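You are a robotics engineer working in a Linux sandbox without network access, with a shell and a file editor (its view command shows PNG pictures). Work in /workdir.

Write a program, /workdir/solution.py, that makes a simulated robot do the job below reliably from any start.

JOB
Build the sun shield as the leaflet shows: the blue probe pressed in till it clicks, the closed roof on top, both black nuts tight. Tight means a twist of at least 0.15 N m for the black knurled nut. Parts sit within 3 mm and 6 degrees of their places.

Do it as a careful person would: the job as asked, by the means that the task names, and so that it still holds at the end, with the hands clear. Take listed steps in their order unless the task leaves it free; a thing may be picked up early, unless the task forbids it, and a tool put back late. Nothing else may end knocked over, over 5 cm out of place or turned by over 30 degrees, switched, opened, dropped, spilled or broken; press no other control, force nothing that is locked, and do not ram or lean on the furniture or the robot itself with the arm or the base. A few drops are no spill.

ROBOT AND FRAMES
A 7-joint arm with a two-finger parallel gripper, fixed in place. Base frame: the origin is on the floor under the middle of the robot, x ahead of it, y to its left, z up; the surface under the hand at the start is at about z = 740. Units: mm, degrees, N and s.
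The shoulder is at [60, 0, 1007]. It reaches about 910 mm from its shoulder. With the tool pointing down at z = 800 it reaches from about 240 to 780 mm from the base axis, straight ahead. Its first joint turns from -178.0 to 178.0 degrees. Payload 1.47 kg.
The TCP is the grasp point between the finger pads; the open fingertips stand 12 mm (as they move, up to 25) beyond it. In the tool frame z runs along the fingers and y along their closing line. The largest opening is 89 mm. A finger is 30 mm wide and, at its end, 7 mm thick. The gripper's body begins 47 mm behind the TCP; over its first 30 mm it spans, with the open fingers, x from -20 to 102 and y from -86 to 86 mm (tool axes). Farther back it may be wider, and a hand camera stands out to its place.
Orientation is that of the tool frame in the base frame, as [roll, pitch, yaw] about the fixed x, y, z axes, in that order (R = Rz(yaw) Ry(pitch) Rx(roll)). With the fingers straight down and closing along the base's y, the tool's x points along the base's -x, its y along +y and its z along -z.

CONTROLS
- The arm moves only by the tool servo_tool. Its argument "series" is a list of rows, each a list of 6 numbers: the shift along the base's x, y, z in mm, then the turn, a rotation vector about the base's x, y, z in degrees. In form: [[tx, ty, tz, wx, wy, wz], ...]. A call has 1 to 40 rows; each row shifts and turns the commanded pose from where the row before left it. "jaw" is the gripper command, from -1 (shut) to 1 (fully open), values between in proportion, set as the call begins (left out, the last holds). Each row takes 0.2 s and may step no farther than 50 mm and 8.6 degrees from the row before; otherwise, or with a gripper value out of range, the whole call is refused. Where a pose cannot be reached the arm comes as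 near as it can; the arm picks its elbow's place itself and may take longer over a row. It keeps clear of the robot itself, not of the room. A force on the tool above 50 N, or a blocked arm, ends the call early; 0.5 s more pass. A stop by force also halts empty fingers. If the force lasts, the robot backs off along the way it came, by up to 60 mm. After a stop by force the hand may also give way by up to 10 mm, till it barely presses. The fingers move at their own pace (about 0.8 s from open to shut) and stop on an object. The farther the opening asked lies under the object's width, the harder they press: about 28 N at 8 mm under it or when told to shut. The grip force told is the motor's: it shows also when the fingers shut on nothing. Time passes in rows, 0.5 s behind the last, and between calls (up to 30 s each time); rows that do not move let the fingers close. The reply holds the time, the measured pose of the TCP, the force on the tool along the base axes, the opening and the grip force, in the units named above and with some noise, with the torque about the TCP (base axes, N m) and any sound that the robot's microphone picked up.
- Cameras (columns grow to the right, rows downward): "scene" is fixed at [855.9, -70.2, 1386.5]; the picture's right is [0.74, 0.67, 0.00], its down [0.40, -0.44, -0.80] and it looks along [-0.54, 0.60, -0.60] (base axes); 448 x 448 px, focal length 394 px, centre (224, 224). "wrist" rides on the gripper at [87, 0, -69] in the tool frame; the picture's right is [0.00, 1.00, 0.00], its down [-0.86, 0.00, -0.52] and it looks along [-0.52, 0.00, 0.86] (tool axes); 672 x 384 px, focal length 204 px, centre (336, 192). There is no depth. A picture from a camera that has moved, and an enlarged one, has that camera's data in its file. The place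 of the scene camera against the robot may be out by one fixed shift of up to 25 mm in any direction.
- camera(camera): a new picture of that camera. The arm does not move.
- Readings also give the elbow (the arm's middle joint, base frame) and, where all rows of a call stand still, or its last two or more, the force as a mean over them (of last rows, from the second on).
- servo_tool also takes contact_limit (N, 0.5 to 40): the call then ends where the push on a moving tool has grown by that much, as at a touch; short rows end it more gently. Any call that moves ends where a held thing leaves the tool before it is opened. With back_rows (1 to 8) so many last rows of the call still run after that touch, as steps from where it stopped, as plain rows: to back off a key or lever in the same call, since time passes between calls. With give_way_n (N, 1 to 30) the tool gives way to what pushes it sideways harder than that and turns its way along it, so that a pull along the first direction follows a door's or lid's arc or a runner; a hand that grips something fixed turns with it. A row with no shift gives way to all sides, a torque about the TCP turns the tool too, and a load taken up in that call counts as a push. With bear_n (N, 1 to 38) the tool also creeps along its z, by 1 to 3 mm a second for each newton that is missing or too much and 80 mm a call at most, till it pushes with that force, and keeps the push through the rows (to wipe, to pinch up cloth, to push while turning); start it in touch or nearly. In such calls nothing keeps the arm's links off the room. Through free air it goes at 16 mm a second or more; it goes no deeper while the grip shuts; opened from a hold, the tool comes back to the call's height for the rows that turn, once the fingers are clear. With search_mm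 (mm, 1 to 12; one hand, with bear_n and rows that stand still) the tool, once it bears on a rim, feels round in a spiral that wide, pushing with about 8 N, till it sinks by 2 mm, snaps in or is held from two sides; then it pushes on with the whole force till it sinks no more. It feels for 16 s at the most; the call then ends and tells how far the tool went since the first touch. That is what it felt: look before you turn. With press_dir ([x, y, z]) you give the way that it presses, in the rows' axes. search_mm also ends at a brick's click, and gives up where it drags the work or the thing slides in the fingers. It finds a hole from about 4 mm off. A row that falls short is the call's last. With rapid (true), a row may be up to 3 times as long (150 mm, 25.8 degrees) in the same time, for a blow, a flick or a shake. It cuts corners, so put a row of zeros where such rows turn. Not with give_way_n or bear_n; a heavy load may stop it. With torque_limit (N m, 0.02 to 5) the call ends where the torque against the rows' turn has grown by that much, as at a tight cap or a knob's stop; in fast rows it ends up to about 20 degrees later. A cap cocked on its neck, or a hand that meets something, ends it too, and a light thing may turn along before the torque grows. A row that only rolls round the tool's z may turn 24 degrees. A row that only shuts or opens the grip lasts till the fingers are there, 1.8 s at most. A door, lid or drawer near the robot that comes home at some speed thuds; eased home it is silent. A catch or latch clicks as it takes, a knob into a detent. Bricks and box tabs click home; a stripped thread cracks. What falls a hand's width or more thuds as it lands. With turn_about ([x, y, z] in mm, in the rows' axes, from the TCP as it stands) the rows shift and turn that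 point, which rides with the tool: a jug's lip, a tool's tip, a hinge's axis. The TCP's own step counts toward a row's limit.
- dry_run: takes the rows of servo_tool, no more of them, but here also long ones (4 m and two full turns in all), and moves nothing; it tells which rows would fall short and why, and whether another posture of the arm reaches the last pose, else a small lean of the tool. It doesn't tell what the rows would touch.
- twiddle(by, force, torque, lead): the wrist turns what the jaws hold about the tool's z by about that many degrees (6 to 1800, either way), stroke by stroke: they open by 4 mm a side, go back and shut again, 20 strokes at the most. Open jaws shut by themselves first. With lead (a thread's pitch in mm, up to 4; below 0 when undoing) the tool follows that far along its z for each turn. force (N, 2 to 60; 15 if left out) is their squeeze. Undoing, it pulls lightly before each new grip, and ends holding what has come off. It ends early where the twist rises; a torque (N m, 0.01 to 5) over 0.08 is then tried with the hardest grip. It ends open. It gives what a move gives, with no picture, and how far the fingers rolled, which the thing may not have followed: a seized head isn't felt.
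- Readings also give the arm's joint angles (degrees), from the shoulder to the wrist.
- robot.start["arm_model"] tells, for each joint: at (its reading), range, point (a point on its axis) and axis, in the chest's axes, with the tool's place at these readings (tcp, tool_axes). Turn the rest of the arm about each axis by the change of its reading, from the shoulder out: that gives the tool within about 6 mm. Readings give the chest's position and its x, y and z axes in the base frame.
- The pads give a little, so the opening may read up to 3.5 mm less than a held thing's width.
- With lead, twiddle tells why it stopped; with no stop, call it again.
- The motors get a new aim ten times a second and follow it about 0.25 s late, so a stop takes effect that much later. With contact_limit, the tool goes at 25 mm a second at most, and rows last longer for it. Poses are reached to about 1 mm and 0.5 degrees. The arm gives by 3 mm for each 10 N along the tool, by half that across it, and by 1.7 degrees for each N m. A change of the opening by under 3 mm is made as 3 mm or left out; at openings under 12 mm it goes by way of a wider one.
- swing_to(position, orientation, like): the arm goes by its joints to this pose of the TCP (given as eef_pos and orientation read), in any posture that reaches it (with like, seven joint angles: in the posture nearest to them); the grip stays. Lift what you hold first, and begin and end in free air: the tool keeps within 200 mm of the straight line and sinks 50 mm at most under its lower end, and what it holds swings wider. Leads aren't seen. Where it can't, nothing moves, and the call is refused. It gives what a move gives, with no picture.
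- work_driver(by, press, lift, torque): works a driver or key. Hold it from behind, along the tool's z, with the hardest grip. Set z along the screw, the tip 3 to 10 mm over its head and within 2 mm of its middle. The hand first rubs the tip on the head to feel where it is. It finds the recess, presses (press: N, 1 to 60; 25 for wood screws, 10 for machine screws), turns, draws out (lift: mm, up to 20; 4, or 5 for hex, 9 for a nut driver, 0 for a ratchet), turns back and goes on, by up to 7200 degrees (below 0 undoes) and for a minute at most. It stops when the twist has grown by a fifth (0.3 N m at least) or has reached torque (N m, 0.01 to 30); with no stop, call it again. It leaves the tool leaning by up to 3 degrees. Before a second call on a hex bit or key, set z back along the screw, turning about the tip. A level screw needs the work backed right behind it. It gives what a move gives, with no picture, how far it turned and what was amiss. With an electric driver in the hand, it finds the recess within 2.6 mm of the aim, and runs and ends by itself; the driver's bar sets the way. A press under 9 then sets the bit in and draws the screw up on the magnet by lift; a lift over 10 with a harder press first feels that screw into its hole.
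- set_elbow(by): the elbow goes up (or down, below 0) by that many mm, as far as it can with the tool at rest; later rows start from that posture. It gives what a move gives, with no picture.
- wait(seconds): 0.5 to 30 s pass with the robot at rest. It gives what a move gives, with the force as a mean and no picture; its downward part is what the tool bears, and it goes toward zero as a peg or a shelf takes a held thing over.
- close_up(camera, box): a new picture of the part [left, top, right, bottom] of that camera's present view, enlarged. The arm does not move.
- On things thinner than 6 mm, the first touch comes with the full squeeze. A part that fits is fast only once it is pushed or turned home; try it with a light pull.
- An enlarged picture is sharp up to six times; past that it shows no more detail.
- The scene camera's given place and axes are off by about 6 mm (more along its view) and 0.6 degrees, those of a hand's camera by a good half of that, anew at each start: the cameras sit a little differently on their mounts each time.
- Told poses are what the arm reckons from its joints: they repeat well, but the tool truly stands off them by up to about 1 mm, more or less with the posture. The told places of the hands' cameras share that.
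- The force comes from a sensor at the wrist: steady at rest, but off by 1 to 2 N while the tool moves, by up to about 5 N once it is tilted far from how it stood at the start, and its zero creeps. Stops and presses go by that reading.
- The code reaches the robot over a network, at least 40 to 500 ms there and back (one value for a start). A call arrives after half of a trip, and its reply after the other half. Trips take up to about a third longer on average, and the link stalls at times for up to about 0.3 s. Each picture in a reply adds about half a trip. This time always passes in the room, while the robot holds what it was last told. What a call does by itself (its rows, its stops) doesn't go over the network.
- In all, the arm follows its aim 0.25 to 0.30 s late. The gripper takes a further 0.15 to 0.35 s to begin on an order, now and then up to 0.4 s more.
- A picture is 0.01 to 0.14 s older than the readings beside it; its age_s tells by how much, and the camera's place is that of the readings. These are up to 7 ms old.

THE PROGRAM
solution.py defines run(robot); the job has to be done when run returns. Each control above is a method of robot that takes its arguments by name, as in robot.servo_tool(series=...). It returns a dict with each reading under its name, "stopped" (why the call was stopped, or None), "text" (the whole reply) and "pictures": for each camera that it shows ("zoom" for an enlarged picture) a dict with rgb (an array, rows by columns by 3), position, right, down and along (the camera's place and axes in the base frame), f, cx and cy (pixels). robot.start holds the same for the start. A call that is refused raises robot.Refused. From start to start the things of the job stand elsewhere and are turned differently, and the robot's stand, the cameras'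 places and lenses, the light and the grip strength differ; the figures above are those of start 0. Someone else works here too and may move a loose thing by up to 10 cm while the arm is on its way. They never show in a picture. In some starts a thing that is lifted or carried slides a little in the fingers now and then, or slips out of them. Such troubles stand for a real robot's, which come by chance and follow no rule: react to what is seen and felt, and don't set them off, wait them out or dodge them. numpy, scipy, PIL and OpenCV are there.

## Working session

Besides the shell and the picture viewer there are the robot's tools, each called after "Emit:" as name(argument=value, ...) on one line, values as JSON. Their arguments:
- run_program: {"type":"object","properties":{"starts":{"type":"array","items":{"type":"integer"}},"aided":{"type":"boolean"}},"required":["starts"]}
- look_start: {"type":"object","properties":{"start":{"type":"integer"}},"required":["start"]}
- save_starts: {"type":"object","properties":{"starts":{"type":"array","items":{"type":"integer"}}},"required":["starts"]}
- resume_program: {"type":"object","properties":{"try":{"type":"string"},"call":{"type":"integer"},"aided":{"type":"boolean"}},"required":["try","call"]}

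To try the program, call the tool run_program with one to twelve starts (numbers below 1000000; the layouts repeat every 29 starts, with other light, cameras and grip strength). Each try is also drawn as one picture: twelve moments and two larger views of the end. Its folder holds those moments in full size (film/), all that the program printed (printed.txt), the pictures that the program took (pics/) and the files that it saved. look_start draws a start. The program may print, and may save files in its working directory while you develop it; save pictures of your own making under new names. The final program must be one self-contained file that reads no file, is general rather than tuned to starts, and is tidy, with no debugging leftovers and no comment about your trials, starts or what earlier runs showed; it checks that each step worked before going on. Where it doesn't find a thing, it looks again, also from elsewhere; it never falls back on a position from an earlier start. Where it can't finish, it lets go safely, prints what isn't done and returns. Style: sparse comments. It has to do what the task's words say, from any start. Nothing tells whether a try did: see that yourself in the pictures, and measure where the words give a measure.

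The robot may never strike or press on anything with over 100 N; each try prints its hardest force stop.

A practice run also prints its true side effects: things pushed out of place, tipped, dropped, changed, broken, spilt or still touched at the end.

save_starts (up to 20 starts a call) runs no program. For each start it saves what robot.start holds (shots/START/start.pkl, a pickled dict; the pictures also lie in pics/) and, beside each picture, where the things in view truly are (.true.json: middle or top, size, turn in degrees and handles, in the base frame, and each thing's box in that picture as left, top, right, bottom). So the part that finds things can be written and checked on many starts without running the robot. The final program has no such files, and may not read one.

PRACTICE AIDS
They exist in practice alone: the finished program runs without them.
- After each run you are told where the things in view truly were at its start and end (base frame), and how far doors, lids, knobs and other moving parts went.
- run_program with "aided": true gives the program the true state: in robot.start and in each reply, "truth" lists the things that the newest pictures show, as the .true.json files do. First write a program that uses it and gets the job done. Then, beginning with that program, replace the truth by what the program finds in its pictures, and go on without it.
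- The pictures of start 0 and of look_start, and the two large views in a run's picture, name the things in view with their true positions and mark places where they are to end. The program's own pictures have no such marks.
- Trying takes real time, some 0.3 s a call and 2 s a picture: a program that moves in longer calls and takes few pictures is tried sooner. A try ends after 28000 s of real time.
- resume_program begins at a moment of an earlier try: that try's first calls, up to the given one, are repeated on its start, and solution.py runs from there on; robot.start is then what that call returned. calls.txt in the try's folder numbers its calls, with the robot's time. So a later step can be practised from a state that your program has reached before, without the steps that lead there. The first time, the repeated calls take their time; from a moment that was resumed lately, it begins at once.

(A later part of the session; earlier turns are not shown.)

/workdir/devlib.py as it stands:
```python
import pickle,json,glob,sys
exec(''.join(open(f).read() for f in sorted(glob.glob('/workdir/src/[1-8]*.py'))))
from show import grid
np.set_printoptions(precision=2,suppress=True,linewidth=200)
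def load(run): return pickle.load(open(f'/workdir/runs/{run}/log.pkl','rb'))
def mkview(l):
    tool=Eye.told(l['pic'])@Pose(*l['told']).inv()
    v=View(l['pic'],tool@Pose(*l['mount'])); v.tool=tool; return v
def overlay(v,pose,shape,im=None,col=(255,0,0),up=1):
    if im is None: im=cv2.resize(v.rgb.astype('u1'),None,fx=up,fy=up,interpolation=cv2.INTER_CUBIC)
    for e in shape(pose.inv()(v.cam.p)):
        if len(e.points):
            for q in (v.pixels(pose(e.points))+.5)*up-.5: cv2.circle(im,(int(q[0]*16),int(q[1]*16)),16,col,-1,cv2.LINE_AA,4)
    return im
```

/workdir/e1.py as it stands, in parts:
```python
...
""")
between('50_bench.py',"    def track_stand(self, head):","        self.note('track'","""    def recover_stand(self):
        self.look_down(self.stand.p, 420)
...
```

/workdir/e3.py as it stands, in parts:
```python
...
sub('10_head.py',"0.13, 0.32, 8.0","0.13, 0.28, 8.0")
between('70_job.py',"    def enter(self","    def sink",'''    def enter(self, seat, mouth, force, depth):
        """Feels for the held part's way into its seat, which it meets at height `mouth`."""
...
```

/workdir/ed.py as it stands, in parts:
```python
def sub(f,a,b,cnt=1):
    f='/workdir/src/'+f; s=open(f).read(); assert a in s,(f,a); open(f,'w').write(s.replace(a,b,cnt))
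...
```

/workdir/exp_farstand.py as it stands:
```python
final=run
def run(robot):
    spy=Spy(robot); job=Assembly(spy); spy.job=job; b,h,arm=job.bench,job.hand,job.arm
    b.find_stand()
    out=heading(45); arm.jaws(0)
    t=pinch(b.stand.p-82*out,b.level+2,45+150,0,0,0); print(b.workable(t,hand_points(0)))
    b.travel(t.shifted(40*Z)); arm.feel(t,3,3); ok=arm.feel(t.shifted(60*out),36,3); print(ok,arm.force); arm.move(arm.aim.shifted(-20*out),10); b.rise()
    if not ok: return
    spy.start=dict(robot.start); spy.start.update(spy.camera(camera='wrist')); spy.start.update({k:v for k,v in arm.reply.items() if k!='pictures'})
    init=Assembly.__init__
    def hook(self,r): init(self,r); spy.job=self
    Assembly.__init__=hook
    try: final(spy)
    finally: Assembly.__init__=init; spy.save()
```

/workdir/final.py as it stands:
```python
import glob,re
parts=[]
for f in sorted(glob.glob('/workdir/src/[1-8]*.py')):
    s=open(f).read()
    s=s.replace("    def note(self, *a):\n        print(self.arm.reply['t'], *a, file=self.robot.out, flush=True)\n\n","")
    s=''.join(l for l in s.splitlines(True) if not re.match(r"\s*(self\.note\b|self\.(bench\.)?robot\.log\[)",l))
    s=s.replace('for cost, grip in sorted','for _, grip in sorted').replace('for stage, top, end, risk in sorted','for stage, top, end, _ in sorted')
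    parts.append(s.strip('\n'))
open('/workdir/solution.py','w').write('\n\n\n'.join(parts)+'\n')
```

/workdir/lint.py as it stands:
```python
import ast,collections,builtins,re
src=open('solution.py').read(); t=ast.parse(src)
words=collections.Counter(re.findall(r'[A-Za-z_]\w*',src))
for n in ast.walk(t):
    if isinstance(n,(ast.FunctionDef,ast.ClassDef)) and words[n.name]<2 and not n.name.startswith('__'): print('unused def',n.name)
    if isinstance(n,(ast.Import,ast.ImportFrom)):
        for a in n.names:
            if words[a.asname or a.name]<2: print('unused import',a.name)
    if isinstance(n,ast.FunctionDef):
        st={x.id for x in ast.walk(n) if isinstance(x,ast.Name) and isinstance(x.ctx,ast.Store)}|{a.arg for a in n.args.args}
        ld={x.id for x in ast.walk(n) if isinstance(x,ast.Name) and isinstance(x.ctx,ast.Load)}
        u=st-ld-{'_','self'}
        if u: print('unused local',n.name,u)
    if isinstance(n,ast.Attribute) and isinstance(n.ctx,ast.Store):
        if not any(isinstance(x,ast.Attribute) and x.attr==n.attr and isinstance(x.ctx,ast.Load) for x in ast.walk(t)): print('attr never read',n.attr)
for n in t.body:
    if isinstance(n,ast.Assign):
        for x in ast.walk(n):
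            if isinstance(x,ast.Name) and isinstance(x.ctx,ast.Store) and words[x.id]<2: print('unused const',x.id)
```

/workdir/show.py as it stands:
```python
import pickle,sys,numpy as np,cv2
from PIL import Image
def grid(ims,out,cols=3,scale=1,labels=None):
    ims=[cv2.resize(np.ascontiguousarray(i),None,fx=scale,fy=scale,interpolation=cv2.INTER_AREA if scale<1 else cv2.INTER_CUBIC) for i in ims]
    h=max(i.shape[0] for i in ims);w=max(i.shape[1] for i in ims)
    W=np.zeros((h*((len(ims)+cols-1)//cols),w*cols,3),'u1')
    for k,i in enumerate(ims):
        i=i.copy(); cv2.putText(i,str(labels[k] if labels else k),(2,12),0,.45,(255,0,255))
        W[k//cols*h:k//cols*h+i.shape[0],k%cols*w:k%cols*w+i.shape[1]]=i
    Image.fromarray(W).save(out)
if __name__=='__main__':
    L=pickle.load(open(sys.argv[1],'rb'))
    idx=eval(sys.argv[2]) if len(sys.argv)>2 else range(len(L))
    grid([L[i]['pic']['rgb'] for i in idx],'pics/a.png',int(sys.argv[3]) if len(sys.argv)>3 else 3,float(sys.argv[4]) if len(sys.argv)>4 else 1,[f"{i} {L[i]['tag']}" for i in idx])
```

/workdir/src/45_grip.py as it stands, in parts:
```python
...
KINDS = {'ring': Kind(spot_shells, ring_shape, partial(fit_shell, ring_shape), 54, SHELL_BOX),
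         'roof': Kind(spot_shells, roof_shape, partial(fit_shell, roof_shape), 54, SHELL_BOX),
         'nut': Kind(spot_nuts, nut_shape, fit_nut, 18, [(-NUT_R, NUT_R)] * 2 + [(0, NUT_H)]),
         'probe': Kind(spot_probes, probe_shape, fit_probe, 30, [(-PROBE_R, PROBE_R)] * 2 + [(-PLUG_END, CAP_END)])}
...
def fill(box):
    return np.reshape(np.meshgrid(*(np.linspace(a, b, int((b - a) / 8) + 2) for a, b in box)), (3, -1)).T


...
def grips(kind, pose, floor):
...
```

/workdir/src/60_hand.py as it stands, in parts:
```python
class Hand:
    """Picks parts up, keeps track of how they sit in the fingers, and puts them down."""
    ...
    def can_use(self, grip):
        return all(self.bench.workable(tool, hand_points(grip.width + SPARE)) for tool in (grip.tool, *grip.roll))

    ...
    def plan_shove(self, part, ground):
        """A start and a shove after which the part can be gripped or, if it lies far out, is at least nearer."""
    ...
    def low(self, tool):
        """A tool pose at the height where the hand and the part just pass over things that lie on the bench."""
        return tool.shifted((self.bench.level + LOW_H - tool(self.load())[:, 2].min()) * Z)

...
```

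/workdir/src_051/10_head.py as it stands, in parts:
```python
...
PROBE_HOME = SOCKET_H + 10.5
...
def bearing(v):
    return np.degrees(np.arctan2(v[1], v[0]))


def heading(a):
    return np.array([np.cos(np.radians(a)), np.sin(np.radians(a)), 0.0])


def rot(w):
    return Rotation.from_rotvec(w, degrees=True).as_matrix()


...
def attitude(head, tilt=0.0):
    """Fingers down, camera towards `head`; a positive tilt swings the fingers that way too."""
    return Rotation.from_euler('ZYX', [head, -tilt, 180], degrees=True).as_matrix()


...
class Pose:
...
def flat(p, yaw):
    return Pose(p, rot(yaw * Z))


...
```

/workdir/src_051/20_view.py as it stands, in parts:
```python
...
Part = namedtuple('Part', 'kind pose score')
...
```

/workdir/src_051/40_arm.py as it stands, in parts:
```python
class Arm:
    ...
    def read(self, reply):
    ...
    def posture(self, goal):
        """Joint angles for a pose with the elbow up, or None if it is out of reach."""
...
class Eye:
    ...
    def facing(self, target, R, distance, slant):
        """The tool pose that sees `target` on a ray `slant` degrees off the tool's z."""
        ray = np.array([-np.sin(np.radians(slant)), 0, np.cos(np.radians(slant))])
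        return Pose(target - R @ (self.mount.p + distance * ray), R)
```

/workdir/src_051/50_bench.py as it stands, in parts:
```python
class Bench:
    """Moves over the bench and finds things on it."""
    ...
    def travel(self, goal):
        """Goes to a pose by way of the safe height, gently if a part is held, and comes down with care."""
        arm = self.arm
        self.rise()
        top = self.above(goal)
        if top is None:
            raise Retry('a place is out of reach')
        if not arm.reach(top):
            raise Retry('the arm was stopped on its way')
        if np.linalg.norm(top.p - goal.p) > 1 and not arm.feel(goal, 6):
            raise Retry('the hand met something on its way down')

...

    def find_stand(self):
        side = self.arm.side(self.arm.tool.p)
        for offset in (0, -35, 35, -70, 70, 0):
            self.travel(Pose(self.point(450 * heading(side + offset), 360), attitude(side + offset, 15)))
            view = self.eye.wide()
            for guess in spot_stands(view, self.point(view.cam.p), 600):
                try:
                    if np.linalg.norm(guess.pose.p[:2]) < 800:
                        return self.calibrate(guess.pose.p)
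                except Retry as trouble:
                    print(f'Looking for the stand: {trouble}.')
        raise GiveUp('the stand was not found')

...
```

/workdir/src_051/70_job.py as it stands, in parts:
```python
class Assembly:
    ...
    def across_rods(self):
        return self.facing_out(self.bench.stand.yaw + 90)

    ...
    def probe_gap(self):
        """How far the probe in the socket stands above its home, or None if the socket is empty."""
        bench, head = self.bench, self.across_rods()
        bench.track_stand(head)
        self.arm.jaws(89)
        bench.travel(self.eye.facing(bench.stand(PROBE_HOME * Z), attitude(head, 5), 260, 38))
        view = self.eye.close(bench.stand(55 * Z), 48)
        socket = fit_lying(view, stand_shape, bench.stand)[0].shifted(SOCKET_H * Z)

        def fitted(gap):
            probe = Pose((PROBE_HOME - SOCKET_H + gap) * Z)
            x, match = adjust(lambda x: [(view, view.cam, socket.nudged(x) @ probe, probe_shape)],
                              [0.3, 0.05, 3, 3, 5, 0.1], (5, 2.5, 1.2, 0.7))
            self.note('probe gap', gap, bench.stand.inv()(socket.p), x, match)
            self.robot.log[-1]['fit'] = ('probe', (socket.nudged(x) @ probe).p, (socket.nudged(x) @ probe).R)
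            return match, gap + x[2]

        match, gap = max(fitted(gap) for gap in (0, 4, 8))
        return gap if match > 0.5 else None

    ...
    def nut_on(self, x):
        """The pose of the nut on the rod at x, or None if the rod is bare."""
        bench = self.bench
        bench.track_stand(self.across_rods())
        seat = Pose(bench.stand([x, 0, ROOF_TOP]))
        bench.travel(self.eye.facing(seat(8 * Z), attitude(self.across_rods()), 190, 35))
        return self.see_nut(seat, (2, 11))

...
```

```bash
cd /workdir && grep "feel<travel<probe_gap" runs/057_start43/trace.txt | head -2 | cut -c1-300; python3 - <<'E'
from ed import *
sub('50_bench.py','''    def find_stand(self):''','''    def look_back(self, target, head, tilt, distance, slant):
        """Puts the camera beyond a thing; if the arm is too short for that, the hand slants outwards."""
        goals = [self.eye.facing(target, attitude(head, tilt + more), distance, slant + more) for more in (0, 6, 12)]
        self.travel(next((goal for goal in goals if self.arm.posture(goal) is not None), goals[-1]))

    def find_stand(self):''')
sub('50_bench.py',"the hand met something on its way down","the hand did not get down to its place")
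sub('70_job.py',"bench.travel(self.eye.facing(bench.stand(PROBE_HOME * Z), attitude(head, 5), 260, 38))","bench.look_back(bench.stand(PROBE_HOME * Z), head, 5, 260, 38)")
sub('70_job.py',"bench.travel(self.eye.facing(seat(8 * Z), attitude(self.across_rods()), 190, 35))","bench.look_back(seat(8 * Z), self.across_rods(), 0, 190, 35)")
s=open('exp_farstand.py').read()
s=s.replace("    if not ok: return\n","")
open('exp_farstand.py','w').write(s)
E
sh mk.sh exp_farstand.py
```

```text
135 220.7 servo feel<travel<probe_gap {'contact_limit': 6} [587.4, 490.9, 950.0] [179.8, -5.3, 44.7] F [0.4, 0.1, 0.4] [-0.02, 0.06, 0.01] w 88.8 0.2 [43 66  2 18 -2 91 -2] ['out of reach, approached as far as the arm can: row 3 (row 3: the arm is stretched; short by 4.0 mm and 0.0 degrees)']
140 227.9 servo feel<travel<probe_gap {'contact_limit': 6} [587.0, 490.3, 949.9] [180.0, -5.0, 44.7] F [-0.2, 0.0, 0.2] [0.0, -0.03, 0.0] w 88.8 0.1 [43 64  1 21 -1 89 -2] ['out of reach, approached as far as the arm can: row 3 (row 3: the arm is stretched; short by 5.0 mm and 0.0 degrees)']
```

Emit:
run_program(starts=[43,37], aided=true)

```text
start 43: the program ran to its end; ended at 625 s after 355 calls; force stops 0; side effects: none; picture: runs/058_start43/film.png
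truly, at the start (base frame, mm): white louvre ring middle [352.0, 485.0, 749.0], turned -60.0 degrees; white louvre ring middle [705.0, 361.0, 749.0], turned -124.0 degrees; white louvre ring middle [457.0, 548.0, 749.0], turned 92.0 degrees; white shield roof middle [635.0, 534.0, 749.0], turned -62.0 degrees; blue air probe middle [638.0, 407.0, 747.0], turned -121.0 degrees; black knurled nut middle [458.0, 302.0, 747.0], turned -134.0 degrees; black knurled nut middle [624.0, 327.0, 747.0], turned -106.0 degrees
truly, at the end (base frame, mm): white louvre ring middle [552.0, 456.0, 813.0], turned 134.0 degrees; white louvre ring middle [553.0, 457.0, 831.0], turned 135.0 degrees; white louvre ring middle [553.0, 456.0, 795.0], turned -45.0 degrees; white shield roof middle [635.0, 534.0, 749.0], turned -62.0 degrees; blue air probe middle [553.0, 456.0, 811.0], turned -148.0 degrees; black knurled nut middle [458.0, 302.0, 747.0], turned -134.0 degrees; black knurled nut middle [624.0, 327.0, 747.0], turned -106.0 degrees; shield stand middle [553.0, 457.0, 805.0], turned -45.0 degrees; shield leaflet middle [768.0, 693.0, 873.0], turned -45.0 degrees; wooden probe holder middle [539.0, 260.0, 747.0], turned -45.0 degrees; scrap tray middle [435.0, 753.0, 754.0], turned -45.0 degrees
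True
False [-6.5 -8.1  3.5]
Trouble with the second ring: the ring has moved.
Trouble with the roof: the roof lies out of reach.
Trouble with the roof: the roof lies out of reach.
Trouble with the roof: the roof lies out of reach.
Trouble with the roof: the roof lies out of reach.
Trouble with the roof: the roof lies out of reach.
Trouble with the roof: the roof lies out of reach.
Trouble with the roof: the roof lies out of reach.
Trouble with the roof: the roof lies out of reach.
Stopped, as too many attempts failed. Not done: the roof, the first nut, the second nut.

start 37: the program ran to its end; ended at 712 s after 400 calls; force stops 0; side effects: none; picture: runs/058_start37/film.png
truly, at the start (base frame, mm): white louvre ring middle [283.0, 480.0, 749.0], turned -78.0 degrees; white louvre ring middle [584.0, 545.0, 749.0], turned 169.0 degrees; white louvre ring middle [331.0, 658.0, 749.0], turned 89.0 degrees; white shield roof middle [541.0, 407.0, 749.0], turned 157.0 degrees; blue air probe middle [644.0, 403.0, 747.0], turned -71.0 degrees; black knurled nut middle [552.0, 633.0, 747.0], turned -87.0 degrees; black knurled nut middle [561.0, 302.0, 747.0], turned 7.0 degrees; wooden probe holder middle [468.0, 331.0, 747.0], turned -45.0 degrees
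truly, at the end (base frame, mm): white louvre ring middle [485.0, 529.0, 831.0], turned -46.0 degrees; white louvre ring middle [484.0, 529.0, 795.0], turned -46.0 degrees; white louvre ring middle [485.0, 529.0, 813.0], turned 134.0 degrees; white shield roof middle [485.0, 528.0, 849.0], turned 134.0 degrees; black knurled nut middle [555.0, 633.0, 747.0], turned -79.0 degrees; black knurled nut middle [561.0, 302.0, 747.0], turned 7.0 degrees; shield stand middle [484.0, 528.0, 805.0], turned -46.0 degrees; shield leaflet middle [688.0, 747.0, 873.0], turned -41.0 degrees; wooden probe holder middle [468.0, 331.0, 747.0], turned -45.0 degrees; scrap tray middle [364.0, 824.0, 754.0], turned -45.0 degrees
True
True [-7.3 -8.1  5.1]
Trouble with the first nut: the nut lies out of reach.
Trouble with the first nut: the nut lies out of reach.
Trouble with the first nut: the nut lies out of reach.
Trouble with the first nut: the nut lies out of reach.
Trouble with the first nut: the nut lies out of reach.
Trouble with the first nut: the nut lies out of reach.
Trouble with the first nut: the nut lies out of reach.
Trouble with the first nut: the nut lies out of reach.
Stopped, as too many attempts failed. Not done: the first nut, the second nut.
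```

```bash
cd /workdir && cat > t_shadow.py <<'E'
from devlib import *
import time
from multiprocessing import Pool
class R: pass
r=R(); r.start=pickle.load(open('shots/8/start.pkl','rb')); r.out=open('/dev/null','w')
b=Bench(r); h=Hand(b); o=np.array([60,0,740.])
kind=sys.argv[1]; b.stacked=int(sys.argv[2]); b.plugged=kind!='probe'; b.arm.low[3]=float(sys.argv[3]); yaw=float(sys.argv[4])
b.stand=flat([454,494,740],-45); side=bearing(b.stand.p-o)
class G:
    room=None
    def at(s,im,p): return np.clip(np.linalg.norm((p-b.stand.p)[:,:2],axis=1)-62,0,80)
def grip(pose): return next((g for g in sorted(grips(kind,pose,740),key=lambda g:g.cost) if h.can_use(g)),None)
def one(a):
    p=b.stand.p+a[0]*heading(side)+a[1]*heading(side+90)
    pose=Pose(p+7.5*Z,rot((side+yaw)*Z)@rot(90*Y)) if kind=='probe' else flat(p,side+yaw if kind!='nut' else 0)
    if np.hypot(*(pose(fill(KINDS[kind].box))-b.stand.p)[:,:2].T).min()<56: return ' '
    s=''; h.shoved=[]
    while len(s)<4:
        if grip(pose): break
        try: start,sh=h.plan_shove(Part(kind,pose,1),G())
        except Retry: s+='X'; break
        s+='d' if sh.on_top else 'p' if np.allclose(sh.outcome.R,pose.R) else 't'; pose=sh.outcome
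    return s or '.'
with Pool() as P:
    for d in (75,95,115,135,160,190):
        print(d,*['%-4s'%x for x in P.map(one,[(d,l) for l in (0,25,50,75)],1)],flush=True)
E
export OMP_NUM_THREADS=1; echo nut; timeout 280 python3 t_shadow.py nut 4 36 0; echo roof; timeout 280 python3 t_shadow.py roof 3 36 90
```

```text
nut
75 X    X    .    .   
95 X    X    .    .   
115 .    .    .    .   
135 .    .    .    .   
160 .    .    .    .   
190 .    .    .    .   
roof
75                    
95 X    X    p    p   
115 X    X    p    p   
135 X    dp   pp   pp  
```

```bash
cd /workdir && cp -r src src_058 && python3 final.py && python3 -m py_compile solution.py && python3 lint.py; awk 'length>120{print FNR": "$0}' solution.py; grep -n "note\|\.log\[\|truth\|open(" solution.py; sed -n '/^class Hand/,/    def pick/p' solution.py
```

```text
unused def run
class Hand:
    """Picks parts up, keeps track of how they sit in the fingers, and puts them down."""

    def __init__(self, bench):
        self.bench, self.arm, self.eye = bench, bench.arm, bench.eye
        self.part = self.grip = self.held = None
        self.failed, self.shoved = [], []

    def holding(self):
        return self.held is not None and self.arm.laden() and abs(self.arm.width - self.grip.width) < 4

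    def fetch(self, kind):
        for _ in range(12):
            part, ground, upright = self.bench.search(kind)
            grip = upright and self.choose_grip(part, ground)
            if not grip:
                self.shove(part, ground)
                continue
            self.pick(part, grip)
            if grip.ready:
                return
            if grip.roll:
                self.roll_over()
            else:
                self.put_down()
        raise GiveUp(f'the {kind} could not be taken the right way')

    def choose_grip(self, part, ground):
        bench, box, options = self.bench, KINDS[part.kind].box, []
        for grip in grips(part.kind, part.pose, max(bench.level, part.pose(fill(box))[:, 2].min())):
            points = grip.tool(hand_points(grip.width + SPARE))
            low = points[points[:, 2] < bench.level + 20]
            local = part.pose.inv()(low)
            low = low[np.linalg.norm(local - np.clip(local, *np.transpose(box)), np.inf, axis=1) > 5]
            crowding = min(ground.at(ground.clutter, low).sum(), 8)
            overhang = min(ground.at(ground.inland, grip.tool([[108, 0, -66]]))[0], 60)
            awkward = abs(wrap(grip.tool.yaw - self.arm.side(part.pose.p)))
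            tried = sum(np.linalg.norm(grip.tool.p - t.p) < 8 and np.linalg.norm(rotvec(grip.tool.R @ t.R.T)) < 20
                        for t in self.failed)
            if tried < 2:
                options.append((grip.cost + 12 * crowding + overhang / 10 + awkward / 45 + 25 * tried, grip))
        for _, grip in sorted(options, key=lambda option: option[0]):
            if self.can_use(grip):
                return grip
        return None

    def can_use(self, grip):
        return all(self.bench.workable(tool, hand_points(grip.width + SPARE)) for tool in (grip.tool, *grip.roll))

    def push_starts(self, part, point, way):
        """Yields poses from which the shut fingertips push a part's side, on a line through `point`."""
        body = part.pose(fill(KINDS[part.kind].box))
        for turn, tilt in [(0, 0), (0, 55), *product((90, -90, 180), (0, 22, 32, 45))]:
            tool = pinch(point, self.bench.level + 3, bearing(way) + turn, tilt, 0, 0)
            tips = tool(hand_points(0))
            lead = (tips[tips[:, 2] < body[:, 2].max()] @ way).max()
            yield tool.shifted(((body @ way).min() - lead - 5) * way)

    def shoves(self, part, ground):
        """Yields the ways to push a part towards open bench, to turn it, or to drag it by its top."""
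        bench, kind = self.bench, KINDS[part.kind]
        place, body = bench.point(part.pose.p), part.pose(fill(kind.box))
        room = {a: ground.at(ground.room, place + np.outer([1, 2], SHOVE * heading(a))).min()
                for a in range(0, 360, 15)}
        ways = [heading(a) for a in sorted(room, key=room.get, reverse=True)
                if room[a] > min(10, max(room.values()) - 1) and bench.clearance(body + 25 * heading(a)) > -3]
        for way in ways:
            yield Shove(self.push_starts(part, place, way), way, False, part.pose.shifted((SHOVE - 5) * way))
        if part.kind in ('ring', 'roof'):
            for side, end in product((90, -90), (1, -1)):
                way = heading(part.pose.yaw + side)
                point = place + 30 * end * heading(part.pose.yaw)
                turned = Pose(part.pose.p + 28 * way, rot(24 * np.sign(side) * end * Z) @ part.pose.R)
                roomy = ground.at(ground.room, point[None] + 60 * way)[0] > 5
                if roomy and bench.clearance(turned(fill(kind.box))) > 3:
                    yield Shove(self.push_starts(part, point, way), way, False, turned)
        for way in ways:
            starts = (pinch(place + 0.4 * kind.radius * way, bench.level + 10, head, tilt, 0, 0)
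                      for tilt in (0, 22, 45) for head in range(0, 360, 30))
            yield Shove(starts, way, True, part.pose.shifted((SHOVE - 5) * way))

    def plan_shove(self, part, ground):
        """A start and a shove after which the part can be gripped or, if it lies far out, is at least nearer."""
        bench, hand, tip = self.bench, hand_points(0), tip_reach(0) * Z

        def distance(pose):
            return np.linalg.norm((pose.p - self.arm.points[0])[:2])

        def grippable(pose):
            return any(map(self.can_use, grips(part.kind, pose, bench.level)))

        def nearer(pose):
            return 650 < distance(pose) < distance(part.pose) - 30

        def usable(tool, way):
            return (all(np.linalg.norm(tool(tip) - spot) > 12 for spot in self.shoved)
                    and bench.workable(tool, hand) and bench.workable(tool.shifted(SHOVE * way), hand))

        for helps in (grippable, nearer):
            for shove in self.shoves(part, ground):
                start = next((tool for tool in shove.starts if usable(tool, shove.way)), None)
                if start and helps(shove.outcome):
                    self.shoved.append(start(tip))
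                    return start, shove
        raise Retry(f'the {part.kind} lies out of reach')

    def shove(self, part, ground):
        """Moves a part that cannot be gripped as it lies."""
        arm = self.arm
        start, shove = self.plan_shove(part, ground)
        arm.jaws(0)
        self.bench.travel(start.shifted(HOVER * Z))
        if arm.feel(start, 3, 3):
            arm.feel(start.shifted(SHOVE * shove.way), 6, 3)
        elif shove.on_top:
            rows = [[0.0] * 6] * 4 + [[*(SHOVE / 24 * shove.way).tolist(), 0, 0, 0]] * 24
            arm.read(self.bench.robot.servo_tool(series=rows, bear_n=4, press_dir=[0, 0, -1]))
            arm.aim = arm.tool

    def pick(self, part, grip):
```

Emit:
run_program(starts=[22,23,24,25,26,27,28,72,73,77])

```text
start 22: the program ran to its end; ended at 987 s after 478 calls; force stops 0; side effects: none; picture: runs/059_start22/film.png
truly, at the start (base frame, mm): white louvre ring middle [287.0, 527.0, 749.0], turned -23.0 degrees; white louvre ring middle [386.0, 624.0, 749.0], turned 82.0 degrees; white louvre ring middle [602.0, 518.0, 749.0], turned -37.0 degrees; white shield roof middle [634.0, 342.0, 749.0], turned 178.0 degrees; blue air probe middle [408.0, 465.0, 747.0], turned 88.0 degrees; black knurled nut middle [494.0, 308.0, 747.0], turned -98.0 degrees; black knurled nut middle [334.0, 440.0, 747.0], turned 152.0 degrees; shield stand middle [525.0, 423.0, 805.0], turned -45.0 degrees
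truly, at the end (base frame, mm): white louvre ring middle [525.0, 423.0, 831.0], turned -45.0 degrees; white louvre ring middle [525.0, 423.0, 813.0], turned -45.0 degrees; white louvre ring middle [525.0, 423.0, 795.0], turned 135.0 degrees; white shield roof middle [525.0, 423.0, 849.0], turned 135.0 degrees; black knurled nut middle [546.0, 402.0, 865.0], turned -132.0 degrees; black knurled nut middle [503.0, 444.0, 865.0], turned 88.0 degrees; shield stand middle [525.0, 423.0, 805.0], turned -45.0 degrees; wooden probe holder middle [539.0, 260.0, 747.0], turned -45.0 degrees; shield leaflet middle [769.0, 672.0, 873.0], turned -47.0 degrees; scrap tray middle [435.0, 753.0, 754.0], turned -45.0 degrees
The sun shield is built.

start 23: the program ran to its end; ended at 1038 s after 505 calls; force stops 0; side effects: none; picture: runs/059_start23/film.png
truly, at the start (base frame, mm): white louvre ring middle [471.0, 294.0, 749.0], turned 45.0 degrees; white louvre ring middle [652.0, 486.0, 749.0], turned 42.0 degrees; white louvre ring middle [489.0, 521.0, 749.0], turned -135.0 degrees; white shield roof middle [738.0, 382.0, 749.0], turned 140.0 degrees; blue air probe middle [633.0, 271.0, 747.0], turned 35.0 degrees; black knurled nut middle [348.0, 442.0, 747.0], turned 135.0 degrees; black knurled nut middle [662.0, 361.0, 747.0], turned 116.0 degrees; shield stand middle [560.0, 387.0, 805.0], turned -45.0 degrees; wooden probe holder middle [574.0, 225.0, 747.0], turned -45.0 degrees
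truly, at the end (base frame, mm): white louvre ring middle [560.0, 388.0, 795.0], turned -45.0 degrees; white louvre ring middle [559.0, 388.0, 813.0], turned -45.0 degrees; white louvre ring middle [559.0, 388.0, 831.0], turned 135.0 degrees; white shield roof middle [560.0, 388.0, 849.0], turned 135.0 degrees; black knurled nut middle [539.0, 409.0, 865.0], turned 74.0 degrees; black knurled nut middle [581.0, 366.0, 865.0], turned 9.0 degrees; shield stand middle [560.0, 387.0, 805.0], turned -45.0 degrees; wooden probe holder middle [574.0, 225.0, 747.0], turned -45.0 degrees; shield leaflet middle [799.0, 645.0, 873.0], turned -40.0 degrees; scrap tray middle [470.0, 718.0, 754.0], turned -45.0 degrees
The sun shield is built.

start 24: the program ran to its end; ended at 1370 s after 621 calls; force stops 0; side effects: none; picture: runs/059_start24/film.png
truly, at the start (base frame, mm): white louvre ring middle [352.0, 444.0, 749.0], turned -45.0 degrees; white louvre ring middle [379.0, 568.0, 749.0], turned 59.0 degrees; white louvre ring middle [438.0, 303.0, 749.0], turned 0.0 degrees; white shield roof middle [629.0, 516.0, 749.0], turned 178.0 degrees; blue air probe middle [635.0, 328.0, 747.0], turned -8.0 degrees; black knurled nut middle [467.0, 549.0, 747.0], turned -15.0 degrees; black knurled nut middle [554.0, 320.0, 747.0], turned 56.0 degrees; wooden probe holder middle [539.0, 260.0, 747.0], turned -45.0 degrees; shield stand middle [525.0, 423.0, 805.0], turned -45.0 degrees
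truly, at the end (base frame, mm): white louvre ring middle [525.0, 423.0, 813.0], turned 135.0 degrees; white louvre ring middle [524.0, 423.0, 831.0], turned -45.0 degrees; white louvre ring middle [525.0, 423.0, 795.0], turned -45.0 degrees; white shield roof middle [525.0, 423.0, 849.0], turned 135.0 degrees; black knurled nut middle [503.0, 444.0, 865.0], turned 45.0 degrees; black knurled nut middle [546.0, 401.0, 865.0], turned 1.0 degrees; shield stand middle [525.0, 423.0, 805.0], turned -45.0 degrees; wooden probe holder middle [539.0, 260.0, 747.0], turned -45.0 degrees; shield leaflet middle [774.0, 674.0, 873.0], turned -46.0 degrees; scrap tray middle [435.0, 753.0, 754.0], turned -45.0 degrees
Trouble with the second nut: it slipped out of the fingers.
Trouble with the second nut: the nut stayed on the bench.
The sun shield is built.

start 25: the program ran to its end; ended at 976 s after 474 calls; force stops 0; side effects: none; picture: runs/059_start25/film.png
truly, at the start (base frame, mm): white louvre ring middle [296.0, 561.0, 749.0], turned 110.0 degrees; white louvre ring middle [568.0, 447.0, 749.0], turned -13.0 degrees; white louvre ring middle [649.0, 367.0, 749.0], turned 42.0 degrees; white shield roof middle [458.0, 508.0, 749.0], turned -58.0 degrees; blue air probe middle [266.0, 417.0, 747.0], turned -121.0 degrees; black knurled nut middle [554.0, 260.0, 747.0], turned 59.0 degrees; black knurled nut middle [235.0, 518.0, 747.0], turned 123.0 degrees; black clamp knob middle [212.0, 834.0, 849.0], turned -45.0 degrees; orange battery cover middle [212.0, 834.0, 829.0], turned -45.0 degrees; green cell middle [212.0, 810.0, 790.0], turned -45.0 degrees; burnt cell middle [188.0, 834.0, 790.0], turned -45.0 degrees; green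 cell middle [236.0, 834.0, 790.0], turned -45.0 degrees; scrap tray middle [329.0, 718.0, 754.0], turned -45.0 degrees; field battery base middle [212.0, 834.0, 797.0], turned -45.0 degrees
truly, at the end (base frame, mm): white louvre ring middle [419.0, 388.0, 813.0], turned 135.0 degrees; white louvre ring middle [419.0, 388.0, 795.0], turned 135.0 degrees; white louvre ring middle [419.0, 388.0, 831.0], turned 135.0 degrees; white shield roof middle [419.0, 388.0, 849.0], turned -45.0 degrees; black knurled nut middle [440.0, 367.0, 865.0], turned 26.0 degrees; black knurled nut middle [397.0, 409.0, 865.0], turned 42.0 degrees; shield stand middle [419.0, 388.0, 805.0], turned -45.0 degrees; wooden probe holder middle [433.0, 225.0, 747.0], turned -45.0 degrees; shield leaflet middle [672.0, 650.0, 873.0], turned -50.0 degrees; scrap tray middle [329.0, 718.0, 754.0], turned -45.0 degrees
The sun shield is built.

start 26: the program ran to its end; ended at 985 s after 444 calls; force stops 0; side effects: none; picture: runs/059_start26/film.png
truly, at the start (base frame, mm): white louvre ring middle [154.0, 393.0, 749.0], turned -27.0 degrees; white louvre ring middle [486.0, 274.0, 749.0], turned -167.0 degrees; white louvre ring middle [279.0, 449.0, 749.0], turned 25.0 degrees; white shield roof middle [513.0, 483.0, 749.0], turned -149.0 degrees; blue air probe middle [240.0, 295.0, 747.0], turned 41.0 degrees; black knurled nut middle [221.0, 520.0, 747.0], turned -139.0 degrees; black knurled nut middle [326.0, 266.0, 747.0], turned 147.0 degrees; shield stand middle [383.0, 352.0, 805.0], turned -45.0 degrees; wooden probe holder middle [397.0, 190.0, 747.0], turned -45.0 degrees; scrap tray middle [293.0, 682.0, 754.0], turned -45.0 degrees
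truly, at the end (base frame, mm): white louvre ring middle [383.0, 352.0, 831.0], turned -44.0 degrees; white louvre ring middle [383.0, 352.0, 795.0], turned -44.0 degrees; white louvre ring middle [383.0, 352.0, 813.0], turned 136.0 degrees; white shield roof middle [383.0, 352.0, 849.0], turned -44.0 degrees; black knurled nut middle [361.0, 373.0, 865.0], turned 139.0 degrees; black knurled nut middle [404.0, 331.0, 865.0], turned 141.0 degrees; shield stand middle [383.0, 352.0, 805.0], turned -44.0 degrees; wooden probe holder middle [397.0, 190.0, 747.0], turned -45.0 degrees; shield leaflet middle [635.0, 620.0, 873.0], turned -49.0 degrees; scrap tray middle [293.0, 682.0, 754.0], turned -45.0 degrees
The sun shield is built.

start 27: the program ran to its end; ended at 983 s after 480 calls; force stops 0; side effects: none; picture: runs/059_start27/film.png
truly, at the start (base frame, mm): white louvre ring middle [221.0, 417.0, 749.0], turned 148.0 degrees; white louvre ring middle [145.0, 535.0, 749.0], turned 1.0 degrees; white louvre ring middle [263.0, 581.0, 749.0], turned -28.0 degrees; white shield roof middle [537.0, 382.0, 749.0], turned -91.0 degrees; blue air probe middle [565.0, 479.0, 747.0], turned 147.0 degrees; black knurled nut middle [497.0, 298.0, 747.0], turned -23.0 degrees; black knurled nut middle [469.0, 535.0, 747.0], turned 132.0 degrees; shield stand middle [383.0, 423.0, 805.0], turned -45.0 degrees; wooden probe holder middle [397.0, 260.0, 747.0], turned -45.0 degrees
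truly, at the end (base frame, mm): white louvre ring middle [382.0, 424.0, 795.0], turned 134.0 degrees; white louvre ring middle [382.0, 424.0, 831.0], turned 134.0 degrees; white louvre ring middle [382.0, 424.0, 813.0], turned -46.0 degrees; white shield roof middle [382.0, 424.0, 849.0], turned -46.0 degrees; black knurled nut middle [361.0, 445.0, 865.0], turned -52.0 degrees; black knurled nut middle [403.0, 402.0, 865.0], turned 107.0 degrees; shield stand middle [382.0, 423.0, 805.0], turned -46.0 degrees; wooden probe holder middle [397.0, 260.0, 747.0], turned -45.0 degrees; shield leaflet middle [630.0, 692.0, 873.0], turned -51.0 degrees; scrap tray middle [293.0, 753.0, 754.0], turned -45.0 degrees
Trouble with the second ring: the ring has moved.
Trouble with the first nut: the nut stayed on the bench.
The sun shield is built.

start 28: the program ran to its end; ended at 1168 s after 560 calls; force stops 0; side effects: none; picture: runs/059_start28/film.png
truly, at the start (base frame, mm): white louvre ring middle [258.0, 301.0, 749.0], turned -49.0 degrees; white louvre ring middle [404.0, 587.0, 749.0], turned -152.0 degrees; white louvre ring middle [498.0, 503.0, 749.0], turned 87.0 degrees; white shield roof middle [583.0, 348.0, 749.0], turned -88.0 degrees; blue air probe middle [300.0, 436.0, 747.0], turned 124.0 degrees; black knurled nut middle [452.0, 152.0, 747.0], turned -142.0 degrees; black knurled nut middle [478.0, 190.0, 747.0], turned 82.0 degrees; wooden probe holder middle [397.0, 190.0, 747.0], turned -45.0 degrees; shield stand middle [383.0, 352.0, 805.0], turned -45.0 degrees; shield leaflet middle [640.0, 622.0, 873.0], turned -42.0 degrees
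truly, at the end (base frame, mm): white louvre ring middle [383.0, 353.0, 795.0], turned 135.0 degrees; white louvre ring middle [383.0, 353.0, 831.0], turned -45.0 degrees; white louvre ring middle [382.0, 353.0, 813.0], turned 135.0 degrees; white shield roof middle [383.0, 353.0, 849.0], turned -45.0 degrees; black knurled nut middle [362.0, 374.0, 865.0], turned 166.0 degrees; black knurled nut middle [404.0, 331.0, 865.0], turned 44.0 degrees; shield stand middle [383.0, 353.0, 805.0], turned -45.0 degrees; wooden probe holder middle [397.0, 190.0, 747.0], turned -45.0 degrees; shield leaflet middle [640.0, 622.0, 873.0], turned -42.0 degrees; scrap tray middle [293.0, 682.0, 754.0], turned -45.0 degrees
Trouble with the first ring: it slipped out of the fingers.
Trouble with the first ring: it slipped out of the fingers.
Trouble with the first ring: it slipped out of the fingers.
Trouble with the second nut: it slipped out of the fingers.
The sun shield is built.

start 72: the program ran to its end; ended at 293 s after 181 calls; force stops 0; side effects: none; picture: runs/059_start72/film.png
truly, at the start (base frame, mm): white louvre ring middle [352.0, 485.0, 749.0], turned -60.0 degrees; white louvre ring middle [705.0, 361.0, 749.0], turned -124.0 degrees; white louvre ring middle [457.0, 548.0, 749.0], turned 92.0 degrees; white shield roof middle [635.0, 534.0, 749.0], turned -62.0 degrees; blue air probe middle [638.0, 407.0, 747.0], turned -121.0 degrees; black knurled nut middle [458.0, 302.0, 747.0], turned -134.0 degrees; black knurled nut middle [624.0, 327.0, 747.0], turned -106.0 degrees; wooden probe holder middle [539.0, 260.0, 747.0], turned -45.0 degrees
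truly, at the end (base frame, mm): white louvre ring middle [352.0, 485.0, 749.0], turned -60.0 degrees; white louvre ring middle [709.0, 365.0, 749.0], turned -124.0 degrees; white louvre ring middle [457.0, 548.0, 749.0], turned 92.0 degrees; white shield roof middle [635.0, 534.0, 749.0], turned -62.0 degrees; blue air probe middle [702.0, 416.0, 747.0], turned -42.0 degrees; black knurled nut middle [458.0, 302.0, 747.0], turned -134.0 degrees; black knurled nut middle [624.0, 327.0, 747.0], turned -106.0 degrees; shield stand middle [525.0, 423.0, 805.0], turned -45.0 degrees; wooden probe holder middle [539.0, 260.0, 747.0], turned -45.0 degrees; shield leaflet middle [768.0, 693.0, 873.0], turned -45.0 degrees
Trouble with the probe: the probe has moved.
Trouble with the probe: the fingers met something.
Trouble with the probe: the fingers met something.
Trouble with the probe: the fingers met something.
Trouble with the probe: the fingers met something.
Trouble with the probe: the fingers met something.
Trouble with the probe: the fingers met something.
Trouble with the probe: the fingers met something.
Stopped, as too many attempts failed. Not done: the probe, the first ring, the second ring, the third ring, the roof, the first nut, the second nut.

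start 73: the program ran to its end; ended at 1160 s after 558 calls; force stops 0; side effects: none; picture: runs/059_start73/film.png
truly, at the start (base frame, mm): white louvre ring middle [266.0, 502.0, 749.0], turned -48.0 degrees; white louvre ring middle [305.0, 604.0, 749.0], turned -37.0 degrees; white louvre ring middle [498.0, 703.0, 749.0], turned -5.0 degrees; white shield roof middle [378.0, 412.0, 749.0], turned 125.0 degrees; blue air probe middle [526.0, 381.0, 747.0], turned 52.0 degrees; black knurled nut middle [555.0, 345.0, 747.0], turned -115.0 degrees; black knurled nut middle [505.0, 273.0, 747.0], turned 14.0 degrees; wooden probe holder middle [468.0, 331.0, 747.0], turned -45.0 degrees; shield stand middle [454.0, 494.0, 805.0], turned -45.0 degrees
truly, at the end (base frame, mm): white louvre ring middle [454.0, 494.0, 813.0], turned -45.0 degrees; white louvre ring middle [454.0, 494.0, 795.0], turned -45.0 degrees; white louvre ring middle [454.0, 494.0, 831.0], turned 135.0 degrees; white shield roof middle [454.0, 494.0, 849.0], turned 135.0 degrees; black knurled nut middle [475.0, 472.0, 865.0], turned -143.0 degrees; black knurled nut middle [433.0, 515.0, 865.0], turned -20.0 degrees; shield stand middle [454.0, 494.0, 805.0], turned -45.0 degrees; wooden probe holder middle [468.0, 331.0, 747.0], turned -45.0 degrees; scrap tray middle [364.0, 824.0, 754.0], turned -45.0 degrees; shield leaflet middle [711.0, 782.0, 873.0], turned -46.0 degrees
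Trouble with the probe: the probe has moved.
The sun shield is built.

start 77: the program ran to its end; ended at 971 s after 459 calls; force stops 0; side effects: none; picture: runs/059_start77/film.png
truly, at the start (base frame, mm): white louvre ring middle [256.0, 503.0, 749.0], turned -135.0 degrees; white louvre ring middle [566.0, 467.0, 749.0], turned -79.0 degrees; white louvre ring middle [408.0, 613.0, 749.0], turned 18.0 degrees; white shield roof middle [665.0, 386.0, 749.0], turned -128.0 degrees; blue air probe middle [463.0, 127.0, 747.0], turned 48.0 degrees; black knurled nut middle [483.0, 253.0, 747.0], turned 66.0 degrees; black knurled nut middle [311.0, 319.0, 747.0], turned -66.0 degrees; wooden probe holder middle [433.0, 225.0, 747.0], turned -45.0 degrees; shield stand middle [419.0, 387.0, 805.0], turned -45.0 degrees
truly, at the end (base frame, mm): white louvre ring middle [419.0, 388.0, 813.0], turned -44.0 degrees; white louvre ring middle [419.0, 388.0, 795.0], turned -45.0 degrees; white louvre ring middle [419.0, 388.0, 831.0], turned 135.0 degrees; white shield roof middle [418.0, 387.0, 849.0], turned -45.0 degrees; black knurled nut middle [397.0, 409.0, 865.0], turned 37.0 degrees; black knurled nut middle [440.0, 366.0, 865.0], turned -134.0 degrees; shield stand middle [419.0, 387.0, 805.0], turned -45.0 degrees; wooden probe holder middle [433.0, 225.0, 747.0], turned -45.0 degrees; shield leaflet middle [653.0, 643.0, 873.0], turned -48.0 degrees; scrap tray middle [329.0, 718.0, 754.0], turned -45.0 degrees
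The sun shield is built.
```

```bash
cd /workdir && ls && wc -l solution.py src/* && ls runs | tail -15 && ls runs/059_start72 && cat runs/059_start72/printed.txt | tail -40
```

```text
__pycache__
arm.py
dev.py
devlib.py
e1.py
e2.py
e3.py
ed.py
exp.py
exp_drag.py
exp_drop.py
exp_drop2.py
exp_drop3.py
exp_dry.py
exp_enter.py
exp_farstand.py
exp_flip.py
exp_flip2.py
exp_flip3.py
exp_high.py
exp_press.py
exp_rec.py
exp_stand.py
exp_swing.py
exp_tq.py
exp_turn.py
final.py
final_051.py
g.py
ident.py
kin.py
lib0.py
lib1.py
lint.py
mk.sh
mont.py
o.py
ov.py
part_hist.py
pics
runs
shots
show.py
solution.py
src
src_020
src_021
src_027
src_032
src_034
src_038
src_041
src_044
src_049
src_051
src_058
stand_hist.py
start0
t_cmp.py
t_cover.py
t_cover2.py
t_cover3.py
t_far.py
t_far2.py
t_free.py
t_free2.py
t_h.py
t_hand.py
t_held.py
t_heldstat.py
t_ident.py
t_ik.py
t_meas.py
t_nuts.py
t_nuts2.py
t_post.py
t_prof.py
t_reach.py
t_reg.py
t_rel.py
t_route.py
t_shadow.py
t_side.py
t_spot.py
t_stand.py
t_stand2.py
t_stand3.py
t_sw.py
t_top.py
t_top2.py
t_top3.py
t_up.py
t_up2.py
t_why.py
t_why2.py
vis.py
x.pkl
  1693 solution.py
   118 src/10_head.py
   197 src/20_view.py
   244 src/30_fit.py
   218 src/40_arm.py
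    99 src/45_grip.py
   249 src/50_bench.py
   321 src/60_hand.py
   278 src/70_job.py
  3417 total
056_start43
057_start37
057_start43
058_start37
058_start43
059_start22
059_start23
059_start24
059_start25
059_start26
059_start27
059_start28
059_start72
059_start73
059_start77
calls.txt
film
film.png
pics
printed.txt
solution.py
Trouble with the probe: the probe has moved.
Trouble with the probe: the fingers met something.
Trouble with the probe: the fingers met something.
Trouble with the probe: the fingers met something.
Trouble with the probe: the fingers met something.
Trouble with the probe: the fingers met something.
Trouble with the probe: the fingers met something.
Trouble with the probe: the fingers met something.
Stopped, as too many attempts failed. Not done: the probe, the first ring, the second ring, the third ring, the roof, the first nut, the second nut.
```

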